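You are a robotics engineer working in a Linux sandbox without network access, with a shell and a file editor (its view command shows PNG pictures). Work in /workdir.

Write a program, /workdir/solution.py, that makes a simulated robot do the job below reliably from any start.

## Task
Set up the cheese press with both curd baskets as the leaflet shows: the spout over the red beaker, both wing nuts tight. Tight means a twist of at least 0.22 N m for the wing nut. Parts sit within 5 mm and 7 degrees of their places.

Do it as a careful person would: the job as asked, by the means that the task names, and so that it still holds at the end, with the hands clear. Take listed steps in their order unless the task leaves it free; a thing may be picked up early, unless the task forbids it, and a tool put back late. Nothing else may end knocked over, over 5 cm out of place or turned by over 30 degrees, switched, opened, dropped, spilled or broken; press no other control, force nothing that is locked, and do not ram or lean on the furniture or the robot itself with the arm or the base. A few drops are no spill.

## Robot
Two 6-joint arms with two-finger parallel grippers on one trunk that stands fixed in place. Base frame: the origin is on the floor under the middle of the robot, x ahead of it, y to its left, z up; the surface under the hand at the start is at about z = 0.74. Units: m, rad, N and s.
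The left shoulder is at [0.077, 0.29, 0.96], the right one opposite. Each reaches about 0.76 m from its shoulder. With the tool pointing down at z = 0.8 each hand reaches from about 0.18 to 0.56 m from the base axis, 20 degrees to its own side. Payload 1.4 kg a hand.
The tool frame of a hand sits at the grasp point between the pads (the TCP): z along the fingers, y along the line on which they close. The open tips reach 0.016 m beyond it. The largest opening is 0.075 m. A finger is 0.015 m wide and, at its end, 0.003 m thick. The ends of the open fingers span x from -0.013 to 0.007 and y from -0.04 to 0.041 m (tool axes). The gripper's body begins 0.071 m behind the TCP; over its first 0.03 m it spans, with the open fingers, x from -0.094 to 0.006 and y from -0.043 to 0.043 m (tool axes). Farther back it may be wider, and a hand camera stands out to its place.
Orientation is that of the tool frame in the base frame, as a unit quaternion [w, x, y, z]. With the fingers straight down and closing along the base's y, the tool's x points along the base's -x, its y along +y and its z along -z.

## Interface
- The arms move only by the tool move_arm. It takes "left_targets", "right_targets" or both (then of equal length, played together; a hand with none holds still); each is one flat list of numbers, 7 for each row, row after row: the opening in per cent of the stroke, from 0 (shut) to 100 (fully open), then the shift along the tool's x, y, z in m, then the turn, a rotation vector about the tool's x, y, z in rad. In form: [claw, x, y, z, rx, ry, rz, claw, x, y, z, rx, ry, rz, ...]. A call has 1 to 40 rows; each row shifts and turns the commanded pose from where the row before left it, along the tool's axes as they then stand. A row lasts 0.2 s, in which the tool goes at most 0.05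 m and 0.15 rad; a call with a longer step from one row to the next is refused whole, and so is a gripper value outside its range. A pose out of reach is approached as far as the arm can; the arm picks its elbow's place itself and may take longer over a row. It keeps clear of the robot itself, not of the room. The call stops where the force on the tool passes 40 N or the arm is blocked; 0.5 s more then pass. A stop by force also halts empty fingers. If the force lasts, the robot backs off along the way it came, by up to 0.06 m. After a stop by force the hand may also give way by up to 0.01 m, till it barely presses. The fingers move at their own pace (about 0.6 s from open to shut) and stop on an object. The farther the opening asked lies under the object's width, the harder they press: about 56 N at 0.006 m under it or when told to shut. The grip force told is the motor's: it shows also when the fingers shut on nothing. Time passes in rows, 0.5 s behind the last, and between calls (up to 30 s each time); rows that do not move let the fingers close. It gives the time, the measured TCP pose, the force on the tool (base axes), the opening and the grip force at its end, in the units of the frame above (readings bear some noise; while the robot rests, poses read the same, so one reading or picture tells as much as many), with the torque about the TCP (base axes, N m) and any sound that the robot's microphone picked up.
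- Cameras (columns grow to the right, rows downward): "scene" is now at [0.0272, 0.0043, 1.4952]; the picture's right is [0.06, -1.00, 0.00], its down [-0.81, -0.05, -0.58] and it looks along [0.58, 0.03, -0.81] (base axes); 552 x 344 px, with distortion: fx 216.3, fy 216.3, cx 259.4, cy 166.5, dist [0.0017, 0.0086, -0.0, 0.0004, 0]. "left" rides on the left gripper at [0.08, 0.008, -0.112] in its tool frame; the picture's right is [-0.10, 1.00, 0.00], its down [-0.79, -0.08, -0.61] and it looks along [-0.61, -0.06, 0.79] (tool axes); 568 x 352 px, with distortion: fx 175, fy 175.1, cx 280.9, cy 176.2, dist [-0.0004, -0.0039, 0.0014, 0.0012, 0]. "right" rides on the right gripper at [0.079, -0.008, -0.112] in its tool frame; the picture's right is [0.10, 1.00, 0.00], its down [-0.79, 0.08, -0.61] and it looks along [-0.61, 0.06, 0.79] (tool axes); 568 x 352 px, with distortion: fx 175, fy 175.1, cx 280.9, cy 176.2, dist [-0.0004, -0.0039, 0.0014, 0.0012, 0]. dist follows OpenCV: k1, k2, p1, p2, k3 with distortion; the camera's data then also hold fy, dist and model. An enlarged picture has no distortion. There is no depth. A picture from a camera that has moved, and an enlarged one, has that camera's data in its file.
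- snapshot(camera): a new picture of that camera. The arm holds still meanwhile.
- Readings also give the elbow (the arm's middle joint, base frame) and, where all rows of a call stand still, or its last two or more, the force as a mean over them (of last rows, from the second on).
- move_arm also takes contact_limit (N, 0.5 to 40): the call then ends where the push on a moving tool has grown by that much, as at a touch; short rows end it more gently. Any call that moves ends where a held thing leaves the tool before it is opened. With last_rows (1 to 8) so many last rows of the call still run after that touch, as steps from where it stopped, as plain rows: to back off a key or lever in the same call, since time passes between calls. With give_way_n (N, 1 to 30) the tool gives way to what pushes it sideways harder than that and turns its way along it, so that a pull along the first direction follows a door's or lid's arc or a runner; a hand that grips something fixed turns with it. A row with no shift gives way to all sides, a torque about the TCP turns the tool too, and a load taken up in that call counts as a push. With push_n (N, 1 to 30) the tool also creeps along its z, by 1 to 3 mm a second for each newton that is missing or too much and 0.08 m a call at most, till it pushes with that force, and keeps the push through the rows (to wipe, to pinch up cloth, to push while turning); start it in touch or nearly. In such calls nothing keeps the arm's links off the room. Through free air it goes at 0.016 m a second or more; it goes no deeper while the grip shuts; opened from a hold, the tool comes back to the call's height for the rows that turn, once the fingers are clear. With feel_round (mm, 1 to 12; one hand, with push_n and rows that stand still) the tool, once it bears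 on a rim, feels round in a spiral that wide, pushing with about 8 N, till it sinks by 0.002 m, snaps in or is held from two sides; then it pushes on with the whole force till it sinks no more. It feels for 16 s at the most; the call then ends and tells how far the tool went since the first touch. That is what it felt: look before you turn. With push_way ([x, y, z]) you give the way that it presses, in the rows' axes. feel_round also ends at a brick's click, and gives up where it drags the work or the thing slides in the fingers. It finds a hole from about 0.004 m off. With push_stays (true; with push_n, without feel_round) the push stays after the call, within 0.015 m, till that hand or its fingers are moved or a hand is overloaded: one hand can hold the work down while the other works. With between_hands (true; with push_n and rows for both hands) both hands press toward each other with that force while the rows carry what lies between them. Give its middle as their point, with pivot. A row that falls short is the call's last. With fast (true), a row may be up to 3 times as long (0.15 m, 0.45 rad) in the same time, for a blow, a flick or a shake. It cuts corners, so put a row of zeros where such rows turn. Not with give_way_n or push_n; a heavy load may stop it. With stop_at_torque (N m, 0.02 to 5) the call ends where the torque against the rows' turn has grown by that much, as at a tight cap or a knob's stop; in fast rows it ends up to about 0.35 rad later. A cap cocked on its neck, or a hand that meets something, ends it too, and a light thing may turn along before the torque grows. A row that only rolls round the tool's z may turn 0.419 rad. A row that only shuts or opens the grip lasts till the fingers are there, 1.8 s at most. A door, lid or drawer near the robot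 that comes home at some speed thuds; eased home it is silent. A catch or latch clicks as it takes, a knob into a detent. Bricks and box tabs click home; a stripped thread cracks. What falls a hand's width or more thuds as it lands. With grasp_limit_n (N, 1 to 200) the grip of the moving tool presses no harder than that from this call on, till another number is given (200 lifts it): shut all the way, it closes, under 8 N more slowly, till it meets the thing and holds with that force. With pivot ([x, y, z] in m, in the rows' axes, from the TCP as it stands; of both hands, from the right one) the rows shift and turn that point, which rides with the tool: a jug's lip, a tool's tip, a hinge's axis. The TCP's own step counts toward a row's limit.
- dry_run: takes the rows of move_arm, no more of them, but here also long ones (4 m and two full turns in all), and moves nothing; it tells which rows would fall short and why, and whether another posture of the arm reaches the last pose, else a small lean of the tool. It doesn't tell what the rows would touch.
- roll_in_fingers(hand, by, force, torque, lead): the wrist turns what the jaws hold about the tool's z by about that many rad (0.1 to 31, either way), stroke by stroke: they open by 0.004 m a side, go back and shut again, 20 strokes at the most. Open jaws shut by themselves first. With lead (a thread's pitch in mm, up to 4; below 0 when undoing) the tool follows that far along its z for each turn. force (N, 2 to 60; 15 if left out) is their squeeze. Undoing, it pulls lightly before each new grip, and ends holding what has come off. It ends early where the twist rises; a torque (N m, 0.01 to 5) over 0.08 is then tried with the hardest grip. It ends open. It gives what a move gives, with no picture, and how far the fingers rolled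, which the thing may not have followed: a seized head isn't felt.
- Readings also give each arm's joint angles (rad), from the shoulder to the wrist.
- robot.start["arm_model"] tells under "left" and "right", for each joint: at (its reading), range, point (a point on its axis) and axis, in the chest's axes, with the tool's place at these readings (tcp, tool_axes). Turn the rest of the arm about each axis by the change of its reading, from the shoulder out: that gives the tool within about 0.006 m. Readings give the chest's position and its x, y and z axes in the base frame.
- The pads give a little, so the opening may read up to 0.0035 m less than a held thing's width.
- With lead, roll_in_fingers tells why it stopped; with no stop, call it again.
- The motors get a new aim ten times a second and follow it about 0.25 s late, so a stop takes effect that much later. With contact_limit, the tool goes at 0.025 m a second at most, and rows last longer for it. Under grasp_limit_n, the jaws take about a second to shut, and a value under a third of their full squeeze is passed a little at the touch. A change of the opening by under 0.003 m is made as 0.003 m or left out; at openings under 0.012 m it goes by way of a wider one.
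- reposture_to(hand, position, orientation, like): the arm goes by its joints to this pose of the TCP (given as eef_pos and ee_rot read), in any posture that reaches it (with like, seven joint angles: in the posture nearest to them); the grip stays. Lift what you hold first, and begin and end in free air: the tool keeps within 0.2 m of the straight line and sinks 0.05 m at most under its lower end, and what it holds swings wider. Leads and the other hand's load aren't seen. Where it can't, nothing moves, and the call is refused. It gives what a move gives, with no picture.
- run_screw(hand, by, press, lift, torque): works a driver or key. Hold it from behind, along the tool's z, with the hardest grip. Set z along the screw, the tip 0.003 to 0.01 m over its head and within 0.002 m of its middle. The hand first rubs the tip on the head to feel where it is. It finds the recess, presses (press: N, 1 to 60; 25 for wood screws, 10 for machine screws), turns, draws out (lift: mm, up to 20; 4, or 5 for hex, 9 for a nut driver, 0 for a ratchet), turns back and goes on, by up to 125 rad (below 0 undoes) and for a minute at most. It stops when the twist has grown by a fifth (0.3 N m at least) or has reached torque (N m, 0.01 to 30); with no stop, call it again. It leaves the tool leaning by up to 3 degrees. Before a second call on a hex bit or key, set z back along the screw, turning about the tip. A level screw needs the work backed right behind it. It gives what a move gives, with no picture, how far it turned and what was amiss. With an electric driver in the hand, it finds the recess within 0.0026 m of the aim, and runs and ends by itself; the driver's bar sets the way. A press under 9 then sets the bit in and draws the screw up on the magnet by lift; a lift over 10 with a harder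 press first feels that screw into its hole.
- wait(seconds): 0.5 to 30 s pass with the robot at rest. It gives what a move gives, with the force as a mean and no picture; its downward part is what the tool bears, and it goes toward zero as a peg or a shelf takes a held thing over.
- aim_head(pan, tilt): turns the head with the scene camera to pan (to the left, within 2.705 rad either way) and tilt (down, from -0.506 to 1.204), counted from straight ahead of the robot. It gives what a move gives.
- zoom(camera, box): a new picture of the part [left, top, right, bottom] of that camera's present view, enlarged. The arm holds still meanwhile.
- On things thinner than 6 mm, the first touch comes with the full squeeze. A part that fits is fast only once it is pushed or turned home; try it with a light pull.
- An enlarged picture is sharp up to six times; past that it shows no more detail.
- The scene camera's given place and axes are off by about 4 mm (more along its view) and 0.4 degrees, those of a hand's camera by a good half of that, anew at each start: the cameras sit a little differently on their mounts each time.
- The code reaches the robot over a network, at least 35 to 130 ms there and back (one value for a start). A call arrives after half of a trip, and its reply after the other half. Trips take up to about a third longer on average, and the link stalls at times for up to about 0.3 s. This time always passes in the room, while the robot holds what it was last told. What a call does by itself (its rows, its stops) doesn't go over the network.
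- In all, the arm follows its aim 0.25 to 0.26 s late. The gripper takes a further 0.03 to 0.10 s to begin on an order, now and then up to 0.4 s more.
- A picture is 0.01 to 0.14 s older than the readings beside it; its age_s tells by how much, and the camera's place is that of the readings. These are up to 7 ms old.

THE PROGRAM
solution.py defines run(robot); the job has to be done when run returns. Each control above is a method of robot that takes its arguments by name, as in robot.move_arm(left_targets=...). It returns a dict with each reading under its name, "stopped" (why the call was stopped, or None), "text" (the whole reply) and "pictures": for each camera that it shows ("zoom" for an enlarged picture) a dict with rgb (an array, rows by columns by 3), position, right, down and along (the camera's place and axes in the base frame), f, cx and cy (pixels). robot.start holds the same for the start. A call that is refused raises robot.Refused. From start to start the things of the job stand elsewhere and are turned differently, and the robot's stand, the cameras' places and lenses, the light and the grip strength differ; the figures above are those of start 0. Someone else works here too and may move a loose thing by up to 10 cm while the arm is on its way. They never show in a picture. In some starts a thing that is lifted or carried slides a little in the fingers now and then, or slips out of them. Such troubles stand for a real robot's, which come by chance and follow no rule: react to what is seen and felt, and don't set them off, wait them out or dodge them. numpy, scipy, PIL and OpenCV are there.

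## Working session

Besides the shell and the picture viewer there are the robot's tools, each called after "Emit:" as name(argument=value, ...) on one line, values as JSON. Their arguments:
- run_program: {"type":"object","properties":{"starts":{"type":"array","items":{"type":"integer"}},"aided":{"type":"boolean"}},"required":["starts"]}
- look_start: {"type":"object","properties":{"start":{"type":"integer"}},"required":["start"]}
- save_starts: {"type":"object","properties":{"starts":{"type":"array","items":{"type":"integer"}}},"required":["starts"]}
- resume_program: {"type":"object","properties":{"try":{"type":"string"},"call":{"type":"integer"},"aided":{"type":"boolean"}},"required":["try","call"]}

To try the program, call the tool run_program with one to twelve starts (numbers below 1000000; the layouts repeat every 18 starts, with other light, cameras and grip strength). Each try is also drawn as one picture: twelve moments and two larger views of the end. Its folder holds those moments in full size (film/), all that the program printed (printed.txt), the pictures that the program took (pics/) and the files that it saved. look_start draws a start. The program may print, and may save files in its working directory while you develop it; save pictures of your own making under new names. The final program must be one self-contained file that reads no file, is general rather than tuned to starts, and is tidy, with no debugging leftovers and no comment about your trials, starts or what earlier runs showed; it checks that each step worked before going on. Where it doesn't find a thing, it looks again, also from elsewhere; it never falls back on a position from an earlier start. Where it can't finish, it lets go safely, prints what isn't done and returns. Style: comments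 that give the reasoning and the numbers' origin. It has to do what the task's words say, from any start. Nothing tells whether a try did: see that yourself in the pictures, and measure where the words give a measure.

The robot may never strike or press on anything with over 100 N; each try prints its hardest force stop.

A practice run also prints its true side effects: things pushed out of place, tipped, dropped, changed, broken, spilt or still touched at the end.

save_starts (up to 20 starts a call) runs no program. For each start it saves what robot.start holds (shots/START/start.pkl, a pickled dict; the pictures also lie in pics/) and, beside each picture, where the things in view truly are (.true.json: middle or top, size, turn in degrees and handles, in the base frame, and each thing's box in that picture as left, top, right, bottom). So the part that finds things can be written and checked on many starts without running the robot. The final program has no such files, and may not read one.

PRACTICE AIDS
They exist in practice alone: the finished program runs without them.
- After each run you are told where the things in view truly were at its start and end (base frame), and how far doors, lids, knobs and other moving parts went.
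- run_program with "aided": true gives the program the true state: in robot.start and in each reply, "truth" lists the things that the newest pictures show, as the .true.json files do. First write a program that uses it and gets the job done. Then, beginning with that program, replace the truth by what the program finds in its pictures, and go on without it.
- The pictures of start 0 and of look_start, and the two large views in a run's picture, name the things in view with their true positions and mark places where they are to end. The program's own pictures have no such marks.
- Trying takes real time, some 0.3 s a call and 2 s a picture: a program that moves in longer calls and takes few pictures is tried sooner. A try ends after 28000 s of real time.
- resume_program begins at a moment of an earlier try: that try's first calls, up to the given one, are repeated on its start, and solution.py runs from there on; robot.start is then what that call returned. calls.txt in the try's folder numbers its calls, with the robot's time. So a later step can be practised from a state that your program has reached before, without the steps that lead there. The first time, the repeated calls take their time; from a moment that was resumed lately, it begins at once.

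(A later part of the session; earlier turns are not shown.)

```bash
cd /workdir && wc -l src/*.py solution.py && ls tools dev
```

```text
    36 src/s0_head.py
    88 src/s1_geometry.py
   198 src/s2_shapes.py
   126 src/s3_belief.py
   338 src/s4_arm.py
   222 src/s5_vision.py
   281 src/s6_world.py
   205 src/s6x_search.py
   191 src/s7_grasps.py
   118 src/s8_swing.py
   772 src/s9_job.py
  2574 solution.py
  5149 total
dev:
__pycache__
core0.py
data.py
geo2.py
geo_parts.py
geo_press.py
hooks.py
kin0.py
lib.py
p48.py
plan_test.py
press_fit.pkl
t.py
t10.py
t11.py
t12.py
t13.py
t14.py
t15.py
t16.py
t17.py
t18.py
t19.py
t2.py
t20.py
t21.py
t22.py
t23.py
t24.py
t25.py
t26.py
t27.py
t28.py
t29.py
t3.py
t30.py
t31.py
t32.py
t33.py
t4.py
t40.py
t41.py
t42.py
t43.py
t44.py
t45.py
t46.py
t47.py
t49.py
t5.py
t50.py
t51.py
t52.py
t53.py
t6.py
t60.py
t61.py
t62.py
t63.py
t64.py
t65.py
t66.py
t67.py
t7.py
t8.py
t9.py
tray_fits.pkl
truth.py
vis0.py
x_drift.py
x_drop.py
x_roll.py

tools:
both.sh
build.sh
drops.py
innov.py
ins.py
land.py
lg.sh
mont.py
pics.py
rolled.py
slides.py
stat_place.py
stub_drop.py
stub_fast.py
stub_full.py
sub.py
xd.py
```

```bash
cd /workdir && sed -n 1,520p src/s9_job.py
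```

```text
# ---------------------------------------------------------------------------- finding the parts

def parked(arm):
    return np.array([1.5 * arm.sign, 0, -0.1, -0.3, 0, 0])


class Surveyor(World):
    """Finds the parts and the arms' errors."""

    def park(self, arm):
        """Swings the arm out to its side, where it hides nothing on the table."""
        if travel_cost(arm.joints, parked(arm)) > 0.03:
            self.travel(arm, parked(arm))
            arm.restate()

    def unfold(self):
        """Raises both hands straight up, then parks them, before anything has been seen."""
        for arm in self.arms:
            raised = arm.joints - [0, 0.5, 0, 0, 0, 0]
            with suppress(Trouble):     # a planned route then has to do it
                for goal in (raised, np.r_[parked(arm)[0], raised[1:]], parked(arm)):
                    arm.follow(np.linspace(arm.aim(), goal, 20)[1:], 40 * MM)

    def viewpoints(self, arm, points, distance, room, leans=(-0.3, 0.8), count=600):
        """Random postures in which the arm's camera looks at a point from about that far."""
        bearing = np.arctan2(*(points - arm.foot[:3, 3]).T[1::-1])
        tools = (spin(Z, bearing + RANDOM.normal(0, 0.6, count))
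                 @ spin(Y, -RANDOM.uniform(*leans, count)) @ DOWN
                 @ spin(Z, RANDOM.normal(0, 0.6, count)))
        # The point is to lie in the picture's upper half, which the hand does not fill.
        sight = RANDOM.normal([0, -0.3, 1], [0.25, 0.15, 0], (count, 3))
        sight *= (distance * RANDOM.uniform(0.8, 1.25, count) / length(sight))[:, None]
        tools[:, :3, 3] = points - (tools @ arm.camera.local @ shift(sight))[:, :3, 3]
        joints = arm.solve(tools)
        joints = joints[leeway(joints) > 0.08]
        return joints[self.room(arm, joints, arm.opening) > room][:40] if len(joints) else []

    def calibrate(self, arm):
        """Learns the arm's errors by looking at the press from where they show most."""
        def worth(joints):
            effort = 1 + travel_cost(arm.joints, joints)
            with arm.as_if_at(joints):
                doubt = self.belief.doubt(arm.camera, self.press).diagonal()
                seen = self.outline(arm.camera, self.press)[1]
            return np.sqrt(doubt[:3].sum() + 0.04 * doubt[3:].sum()) * seen ** 2 / effort

        self.park(self.other(arm))
        views = 0
        for _ in range(12):
            choices = self.viewpoints(arm, carry(self.press.pose(), [0, 0, 0.08]), 0.32,
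                                      0.049 if views < 2 else 0.035)
            if len(choices):
                self.travel(arm, max(choices, key=worth))
                views += self.sees(arm.camera, self.press)
            if views == 6:
                return
        raise Trouble(f'the {arm.side} hand does not see the press')

    def search(self, camera, zoom):
        """Finds missing things in their order till one fails; returns where that one might be."""
        view = Search(self, camera, zoom)
        for thing in sorted(self.missing, key=lambda thing: list(KINDS).index(thing.model)):
            leads = view.find(thing, KINDS[thing.model])
            if thing in self.missing and thing.last is not None and thing.model in TOPPLED:
                leads += view.find(thing, TOPPLED[thing.model])
            if thing in self.missing and thing.model is LEAFLET:
                self.missing.remove(thing)      # it stands beyond the parts and is not needed
            elif thing in self.missing:
                return thing, leads
        return None, []

    def in_sight(self, arm, joints, points, distance):
        """How well the hand's camera would see each point: 1 if from near by and above."""
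        with arm.as_if_at(joints):
            eye, pixels = arm.camera.pose()[:3, 3], arm.camera.pixels(points)
            seen = np.all((pixels > 30) & (pixels < arm.camera.size - 30), 1)
            seen[seen] = ~self.hidden(points[seen], eye, arms=[arm])
        away = length(eye - points)
        return seen * np.minimum(1, distance / away) * np.sqrt(abs(eye[2] - points[:, 2]) / away)

    def visit(self, points, distance, weights=1):
        """Takes a hand to where it sees the points best, by their weights; returns its camera."""
        def worth(view):
            # The calibration has few views with the tool leaning toward the shoulder.
            inward = view[1][1:4].sum() > 0.3
            return weights @ self.in_sight(*view, points, distance) * (1 - 0.3 * inward)

        weights = weights * np.ones(len(points))
        targets = RANDOM.choice(points, 600, p=weights / weights.sum())
        views = [(arm, joints) for arm, farther in product(self.arms, (1, 1.5))
                 for joints in self.viewpoints(arm, targets, farther * distance, 0.03, (-0.7, 1))]
        if not views:
            raise Trouble('neither hand gets a view')
        arm, joints = max(views, key=worth)
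        self.park(self.other(arm))
        self.travel(arm, joints)
        return arm.camera

    def match(self, camera, thing, parent, poses, *doubts):
        """Looks for a missing thing near each of these poses; True if it is found."""
        if parent:
            self.look(camera, [parent])
        thing.put(parent, poses[0], np.zeros((6, 6)))
        thing.loosen(thing.doubts(*doubts))
        # More than the usual score is asked for, as the parts have like edges.
        if self.suppose(camera, thing, thing.local @ inverse(poses[0]) @ poses,
                        least=FOUND + 0.15, share=0.2):
            self.regain(thing)
        return thing in self.things

    def seek(self, thing, parent, poses, *doubts):
        """The same with a hand, which is first brought near."""
        points = np.concatenate(carry(poses, thing.model.hull))
        points = points[::len(points) // 500 + 1]
        camera = self.visit(points, 0.17 + length(points - points.mean(0)).max())
        return self.match(camera, thing, parent, poses, *doubts)

    def make_sure(self, thing):
        """A second look at a thing that has just been found, from near by."""
        if thing in self.things:
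            last = thing.last
            self.lose(thing)
            thing.last = last
            self.seek(thing, None, thing.pose()[None], 6, 3, 3, 6)
        return thing in self.things

    def locate(self, thing, sights):
        """Places a small part where three lines of sight to its tint meet, however it lies."""
        eyes, leads = np.swapaxes(sights, 0, 1)
        rays = (leads - eyes) / length(leads - eyes)[:, None]
        places = np.concatenate(leads + np.multiply.outer(np.arange(-30, 31) * MM, rays))
        misses = length(np.cross(places[:, None] - eyes, rays))
        votes = np.exp(-(misses / (8 * MM)) ** 2).sum(1)
        votes *= self.clearance(places[:, None], 0, self.things) > 2 * MM
        if votes.max() > 2.5:
            foot = places[votes.argmax()] - thing.model.core
            thing.put(None, shift(foot.clip([-1, -1, TABLE], None)), np.zeros((6, 6)))
            self.regain(thing)
            thing.vague = True

    def peek(self, thing, leads):
        """Looks for the thing with the hands, first where the scene camera does not see."""
        grid = np.stack(np.meshgrid(np.arange(0.13, 0.75, 0.025), np.arange(-0.6, 0.75, 0.025),
                                    TABLE + 5 * MM), -1).reshape(-1, 3)
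        grid = grid[self.clearance(grid[:, None], 0, self.things[1:]) > 0.01]
        chances = 0.02 + self.hidden(grid, self.scene.pose()[:3, 3])
        sights = [(self.scene.pose()[:3, 3], lead) for lead in leads[:3]]

        def near(places):
            return sum((length(grid - place) < 0.09 for place in places), np.zeros(len(grid)))

        for view in range(10):
            camera = self.visit(grid, 0.3, chances * (1 + 10 * near(leads)))
            seen = self.in_sight(camera.arm, camera.arm.joints, grid, 0.3) > 0.6
            missed = list(self.missing)
            fresh = self.search(camera, 2)[1][:3]
            # Where its tint shows, it may only be seen from the wrong side.
            chances[seen] *= np.where(near(fresh), 0.4, 0.1)[seen]
            leads, sights = leads + fresh[:1], sights + [(camera.pose()[:3, 3], at) for at in fresh]
            for found in missed:
                self.make_sure(found)
            if thing in self.missing and thing.model is NUT and view > 2 and sights:
                self.locate(thing, sights)
            if thing in self.things:
                return
        raise Trouble(f'a {thing.model.name} is not found')

    def landings(self, thing, centre):
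        """Poses in which a fallen part may rest on others, within four pitches of the centre.

        At each place it takes the tilt that brings its middle lowest.  Returns them with the
        doubts that each of them leaves.
        """
        model, cell = thing.model, np.clip(thing.model.radius / 12, 1 * MM, 4 * MM)
        across, pitch = np.arange(-50, 51) * cell, 4.5 * cell
        grid = np.stack(np.meshgrid(across, across, 0, indexing='ij'), -1) + [*centre[:2], 0]
        tops = np.max([level * (self.clearance(grid + [0, 0, level], 0, self.things[1:]) < cell / 2)
                       for level in TABLE + np.arange(0, 0.21, 0.75 * cell)], 0).clip(TABLE)
        tilts = [(0, 0, 0, a, b, 0) for a, b in product(np.arange(-50, 51, 5) * DEG, repeat=2)
                 if np.hypot(a, b) < 51 * DEG]
        turns = nudge(tilts) @ spin(Z, heading(thing.last))
        points, poses = carry(turns, np.concatenate([model.solid, model.hull])), []
        for place in np.array(list(product(range(-4, 5), repeat=2))) * pitch:
            if length(place) < 4.2 * pitch:
                cells = np.rint((points[..., :2] + place) / cell).astype(int) + 50
                heights = (tops[cells[..., 0], cells[..., 1]] - points[..., 2]).max(1)
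                best = np.argmin(heights + turns[:, 2, :3] @ model.middle)
                poses.append(shift([*centre[:2] + place, heights[best]]) @ turns[best])
        return np.array(poses), 2 * cell / MM, cell / MM, 5, 15

    def trace(self, thing, leads):
        """Looks round where a part was last and round its leads; it may lie askew on another."""
        for centre in (thing.last[:3, 3], *leads[:3]):
            self.match(self.scene, thing, None, *self.landings(thing, centre))
            if self.make_sure(thing):
                return
        for _ in range(0 if KINDS[thing.model].small else 2):
            self.seek(thing, None, *self.landings(thing, thing.last[:3, 3]))
            if self.make_sure(thing):
                return

    def survey(self, fallen=None):
        """Finds all that is missing; the part that was handled last may have fallen."""
        while self.missing:
            for arm in self.arms:
                self.park(arm)
            # From one view alone, a part that rests on another may pass for one on the table.
            doubtful = fallen in self.missing and fallen.model is not NUT
            thing, leads = self.search(self.scene, 3)
            if doubtful and thing is None and not self.make_sure(fallen):
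                thing = fallen
            if thing and thing.last is not None:
                thing.put(None, thing.last, np.zeros((6, 6)))
                thing.loosen(thing.rests(3, 5))
                if thing is not fallen and self.outline(self.scene, thing)[1] < 0.5:
                    self.regain(thing)      # it was not seen because another part lies on it
                elif thing.model is not NUT:
                    self.trace(thing, leads)
            if thing in self.missing:
                self.peek(thing, leads)


# ---------------------------------------------------------------------------- carrying

CAUTIONS = (1, 0.6, 0.3, 0)     # if no grasp has the usual room, one with less has to do
# A part that lies deep in the fingers is let go this far short, as the fingertips land first.
SHORT = (3 * MM, 10 * MM)


class Seat:
    """Where a kind of part is to go: a pose on the base, which is the press or the table.

    The part has a close fit from entry (mm) above it, and is let go at drop above it.  It rests
    on the part in another seat, and inside that can only be play off its middle.  rods are those
    that it goes down on.
    """

    def __init__(self, model, base, place, entry=3, on=None, play=None, drop=0, rods=(), burden=0,
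                 **freedom):
        self.model, self.base, self.place, self.on, self.play = model, base, place, on, play
        self.entry, self.drop, self.rods, self.burden = entry * MM, drop * MM, rods, burden
        self.freedom = dict(freedom, hover=max(entry - drop + 18, 30) * MM)
        self.part = None
        # What it rests on leaves a follower or the plate no play; a rod centres its part anyway.
        self.slack = (8 if rods else 3.5 if play and play < 1 else 2.3) * MM

    def guides(self):
        return [guide for guide in (self.on and self.on.part, self.base) if guide]

    def pose(self):
        place = self.place.copy()
        if self.play:
            off = (inverse(self.base.pose()) @ self.on.part.pose())[:2, 3]
            place[:2, 3] = off * max(0, 1 - self.play * MM / (length(off) + 1e-9))
        return self.base.pose() @ place

    def station(self, world, thing, caution):
        station = Station(world, thing, rise(self.drop) @ self.pose(), self.burden,
                          caution=caution, **self.freedom)
        station.seat = self
        return station

    def arrival(self, world, arm):
        """The turn with which the held part best arrives, as it has come to lie in the fingers."""
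        pinch, grasp = arm.way.pinch, arm.way.roll @ inverse(arm.held.local)
        for short, caution in product(SHORT, CAUTIONS):
            cost, tool = best_tools(world, arm, arm.held, rise(self.drop + short) @ self.pose(),
                                    pinch.turns @ grasp, pinch.opening, caution=caution,
                                    **self.freedom)
            if cost[0] < np.inf:
                return tool[0] @ inverse(grasp)
        raise Trouble(f'the {self.model.name} has slid too far in the fingers')

    def holds(self, thing):
        """Whether the part sits here, well within the task's 5 mm and 7 degrees."""
        off = inverse(self.base.pose() @ self.place) @ thing.pose()
        askew = abs(heading(off)) if self.model is TRAY else 0
        if self.model is NUT:   # it goes on down its thread
            off[2, 3] = max(off[2, 3], 0)
        return (length(off[:2, 3]) < self.slack and abs(off[2, 3]) < 3 * MM
                and max(tilt(off), askew) < 5 * DEG)


# Aims (mm) for a part that catches: along the camera's sight, where it judges worst, and across.
RETRIES = [(0, 0), (1.2, 0), (-1.2, 0), (0, 0), (2.4, 0), (-2.4, 0), (0, 1.2), (0, -1.2)]
# In the hand's pictures, a washer or a nut that is on its rod seems 0.6 mm nearer than the rod.
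ROD_RETRIES = [(-0.6 - along, across) for along, across in RETRIES]


class Porter(Surveyor):
    """Takes parts from place to place."""

    def spots(self, thing, count):
        """Seats on free table, between the thing and the places where parts have stood.

        A nut or a toppled beaker is let go up to 25 degrees off upright, as they right themselves
        from 45.  They may also lie, but a nut then rolls onto one wing, which is a poor hold.
        """
        model, others = thing.model, [other for other in self.things if other is not thing]
        corners = self.ground[RANDOM.integers(len(self.ground), size=(20 * count, 4))]
        corners[:, 0] = here = thing.pose()[:3, 3]
        places = np.einsum('ni,nij->nj', RANDOM.dirichlet([2, 1, 1, 1], len(corners)), corners)
        poses = spin(Z, RANDOM.uniform(-np.pi, np.pi, len(places)))
        tumbler = model is NUT or model is BEAKER and thing.lies()
        if tumbler:
            poses[::3] = poses[::3] @ spin(X, np.pi / 2)
        poses[:, :3, 3] = places * [1, 1, 0]
        poses = rise(TABLE - carry(poses, model.hull)[..., 2].min(1)) @ poses
        shares = np.linspace(0, 1, 4)[:, None, None]
        points = (model.middle + shares * (model.hull - model.middle)).reshape(-1, 3)
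        free = self.clearance(carry(poses, points), 0, others) > 0.025
        free &= places[:, 0] > 0.21     # the table ends under the shoulder plate's edge
        return [Seat(model, self.table, rise(-TABLE) @ pose,
                     burden=5 * length(pose[:3, 3] - here) + 4 * tilt(pose),
                     tips=(0, -13, 13, -25, 25) if tumbler and tilt(pose) < 1 else (0,))
                for pose in poses[free][:count]]

    def station(self, thing, caution=1):
        """Where the thing is now, with no more than this caution."""
        for caution in CAUTIONS[CAUTIONS.index(caution):]:
            station = Station(self, thing, thing.level(), caution=caution)
            if station.least() < np.inf:
                break
        return station

    def rough_way(self, thing):
        """A rough grasp on a small part, if it has clearly more room than any proper one.

        It also serves for a part whose pose is not known, or where proper ones keep failing.
        """
        if thing.model not in ROUGH or thing.parent is self.press:
            return None
        stuck, ways = thing.vague or self.troubles > 2 and RANDOM.random() < 0.4, []
        for caution, less in zip(CAUTIONS, (*CAUTIONS[1:], 0)):
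            if not (stuck or ways) and Station(self, thing, thing.level(),
                                               caution=less).least() < np.inf:
                return None
            # A shallow pinch may squeeze the part out, so a deep one with less room competes.
            station = Station(self, thing, thing.level(rough=True), 6 * (1 - caution), ROUGH,
                              caution=caution)
            if station.least() < np.inf:
                ways.append(Carry(station, station))
        return min(ways, key=lambda way: way.cost, default=None)

    def plan(self, parts, seat, ghosts=()):
        """Which of the parts to take, how, and whither: to the seat, or first to a spot.

        With ghosts it goes to a spot, from which it can go on when they have become real.
        A nut that lies is better stood up first, for a deeper grasp at any lean; one that has
        rolled is held too poorly to go far.  A rough grasp only serves to put the part away.
        """
        ways = [self.rough_way(thing) for thing in parts]
        if all(ways):
            return parts[0], ways[0], None
        parts = [thing for thing, way in zip(parts, ways) if not way]
        for caution, count in zip((1, *CAUTIONS), (0, 40, 80, 120, 200)):
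            choices = []
            for thing in parts:
                start = self.station(thing, caution)
                with self.imagining(ghosts):
                    *spots, end = [place.station(self, thing, caution)
                                   for place in (*self.spots(thing, count), seat)]
                toll = np.inf if ghosts or abs(thing.roll()) > 8 * DEG else 6 * thing.lies()
                choices.append((*next_station(start, spots, end, toll), thing, start))
            cost, station, thing, start = min(choices, key=lambda choice: choice[0])
            if cost < (np.inf if count else 2.5 * HAND_OVER):
                return thing, Carry(start, station), station.seat
        self.suspect = thing    # it may not be quite where it is thought to be
        raise Trouble(f'neither arm can bring the {seat.model.name} to its place')

    def move(self, thing, way, seat):
        self.suspect = thing
        self.pick_up(thing, way)
        if seat:
            self.set_down(way.arm, seat)
        else:
            self.put_away(way.arm)

    def pick_up(self, thing, way):
        arm, name, rough = way.arm, thing.model.name, way.pinch.rough
        sideways = toppled(thing, thing.pose())

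        def tool(height):
            pose = thing.level(rough)
            return pose @ rise(height) @ way.tool if sideways else aloft(pose @ way.tool, height)

        self.park(self.other(arm))
        arm.opening = way.pinch.opening
        self.travel(arm, tool(HOVER))
        arm.way, lean = way, tilt(tool(0))
        for height, share in ((HOVER, 0), (0.022, 0.5)):
            arm.settle(tool(height), within=2 * MM)
            there = thing.vague or self.confirms(arm, thing, share) or rough
            # If the part proves to be tilted, the grasp would tilt the hand with it.
            if not there or abs(tilt(tool(0)) - lean) > 8 * DEG:
                raise Trouble(f'the {name} is not where it was')
        arm.settle(tool(0 if sideways else 0.018), within=1 * MM)
        floor = -5 * MM if way.pinch.scrapes or thing.lies() else 0
        if not sideways and arm.lower(tool(floor), stride=5 * MM) + floor > 3 * MM:
            raise Trouble(f'the fingers met something on their way round the {name}')
        arm.grip(0, grasp_limit_n=way.pinch.force)
        if not way.pinch.fits(arm.width):
            raise Trouble(f'the fingers missed the {name}')
        thing.put(arm, thing.level(rough) if rough else thing.pose(), thing.doubts(1.5, 1.5, 3, 3))
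        way.roll = spin(Z, thing.roll())
        arm.held = thing
        arm.glide(aloft(arm.pose(), HOVER))
        self.look(arm.camera, [thing])

    def watch(self, arm, seat, cameras):
        """Looks at the held part together with what it has to fit."""
        thing, guides = arm.held, seat.guides()
        thing.loosen(thing.doubts(0.3, 0.3, 0.5, 0.3))
        for guide in guides:    # the press creeps when it is touched
            guide.loosen(guide.doubts(0.2, 0.05, 0.05, 0.1))
        tips = [carry(self.press.pose(), [x * MM, 0, (ROD_TOP + 8) * MM]) for x in seat.rods]
        views = [tip + 0.03 * np.r_[np.eye(3), -np.eye(3)] for tip in tips] or [np.concatenate(
            [carry(pose, thing.model.hull) for pose in (thing.pose(), seat.pose())])]
        if seat.rods and self.scene in cameras:
            self.look(self.scene, [self.press])
        scores = [self.look(camera, [thing] + guides, view) for camera in cameras for view in views]
        seen = np.any([[(score or 0) > FOUND for score in row] for row in scores], 0)
        if not seen[0]:
            raise Trouble(f'the {thing.model.name} is not seen in the hand')
        return seen[1:].any()

    def set_down(self, arm, seat):
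        """Lines the held part up over its seat, lowers it, and lets go once it is seen there."""
        thing, turn = arm.held, seat.arrival(self, arm)

        def tool(height, aside=(0, 0)):
            grasp = arm.way.roll @ inverse(thing.local)
            return shift([*aside, height]) @ seat.pose() @ turn @ grasp

        self.travel(arm, tool(seat.entry + 0.022))
        if seat.base is self.table:     # nothing has to fit here, so it only feels for the top
            arm.settle(tool(0.02), thing.local[:3, 3], within=2 * MM)
            # If spot after spot seems taken, it is the part that hangs lower than was thought.
            if arm.lower(tool(-0.01), thing.local[:3, 3]) > 0.025 + 4 * MM * self.troubles:
                raise Trouble('that spot on the table is not free')
            return self.let_go(arm, seat, turn)
        arm.settle(tool(seat.entry + 0.02), thing.local[:3, 3], within=1.5 * MM)
        if not self.watch(arm, seat, [arm.camera, self.scene]):
            raise Trouble('the press is not where it was')
        for along, across in ROD_RETRIES if len(seat.rods) == 1 else RETRIES:
            arm.settle(tool(seat.entry + 0.008), thing.local[:3, 3], within=1 * MM)
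            self.watch(arm, seat, [arm.camera, self.scene])
            sight = thing.pose()[:3, 3] - arm.camera.pose()[:3, 3]
            aside = spin(Z, np.arctan2(sight[1], sight[0]))[:2, :2] @ [along * MM, across * MM]
            point = thing.local[:3, 3]
            arm.settle(tool(seat.entry + 0.004, aside), point, within=0.5 * MM)
            if seat.entry > 0.01 and arm.lower(tool(seat.entry - 5 * MM, aside), point,
                                               stride=1.5 * MM if seat.rods else 3 * MM) > 1 * MM:
                continue
            if seat.rods:
                with suppress(Slip):    # a nut stays behind where it meets the thread
                    arm.lower(tool(seat.drop or -3 * MM), point, guided=True)
            else:   # pressed on, the part would be dragged aside, and with it those below
                arm.lower(tool(0.5 * MM), point)
            self.watch(arm, seat, [arm.camera])
            off = inverse(seat.pose()) @ thing.pose()
            # A part that is to slide the last bit only has to be well on its rod.
            left = seat.entry - 4 * MM if seat.drop else 3 * MM
            if off[2, 3] < left and length(off[:2, 3]) < max(4 * MM, seat.slack):
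                return self.let_go(arm, seat, turn)
        raise Trouble(f'the {thing.model.name} does not go into its place')

    def let_go(self, arm, seat, turn):
        thing = arm.held
        if seat.rods or seat.base is self.table:    # here the hand presses, so it eases off
            with suppress(Slip):
                arm.glide(rise(1 * MM) @ arm.pose())
        pose = thing.pose()
        arm.grip(arm.way.pinch.opening)
        arm.held = None
        if thing.lies():
            pose = rise(seat.pose()[2, 3] - pose[2, 3]) @ pose
        else:
            pose = upright(seat.pose() @ turn if seat.rods else pose, seat.pose()[2, 3])
        doubt = thing.rests(2, 3) if seat.base is self.table else thing.doubts(1.5, 1.5, 1.5, 2)
        if seat.rods:   # it is on the rods within its holes' play, wherever it has pushed them
            doubt = thing.doubts(0.4, 1, 1, 0.25 if thing.model is BAR else 4)
            self.press.loosen(self.press.rests(1, 0.5))
        thing.put(seat.base, pose, doubt)
        arm.glide(rise(HOVER) @ arm.pose())
        restless, arm.way = thing.lies() or arm.way.pinch.rough, None
        if restless or not any([self.sees(camera, thing) for camera in (arm.camera, self.scene)]):
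            if seat.base is not self.table:
                raise Trouble(f'the {thing.model.name} is not seen where it was let go')
            self.park(arm)      # it may have rolled or tipped over, so it is searched for anew
            self.lose(thing)
            self.survey(thing)

    def put_away(self, arm):
        """Sets the held part down on the table, where there is room to take it up again.

        It is set down as it is seen in the fingers; failing that, as it was taken.
        """
        thing, way = arm.held, arm.way
        seen = not way.pinch.rough and way.pinch.fits(arm.width) and self.sees(arm.camera, thing)
        spots = self.spots(thing, 200)
        poses = np.array([spot.pose() for spot in spots])
        room = self.clearance(poses[:, None, :3, 3] + [0, 0, 0.08], 0.04,
                              [other for other in self.things if other is not thing])
        for grasp in (way.roll @ inverse(thing.local) if seen else way.tool, way.tool):
            tools = rise(SHORT[-1]) @ poses @ way.pinch.turns[:2] @ grasp
            costs = hand_costs(self, arm, tools, way.pinch.opening, thing, HOVER).min(0)
            if costs.min() < np.inf:
                break
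        thing.local = inverse(grasp) @ way.roll
        self.set_down(arm, spots[np.argmin(costs + [spot.burden for spot in spots] - 60 * room)])

    def clear_hands(self):
        """Gets both hands empty and parked, from wherever a trouble has left them."""
        for arm in self.arms:
            # A part that has shifted in the fingers is kept, unless it may be a rod that they hold.
            at_press = self.clearance(carry(arm.pose(), PAD)[None], 0, [self.press]) < 12 * MM
            if arm.held and not arm.way.pinch.fits(arm.width) and (arm.width < 2 * MM or at_press):
                self.lose(arm.held)
                arm.held = None
```

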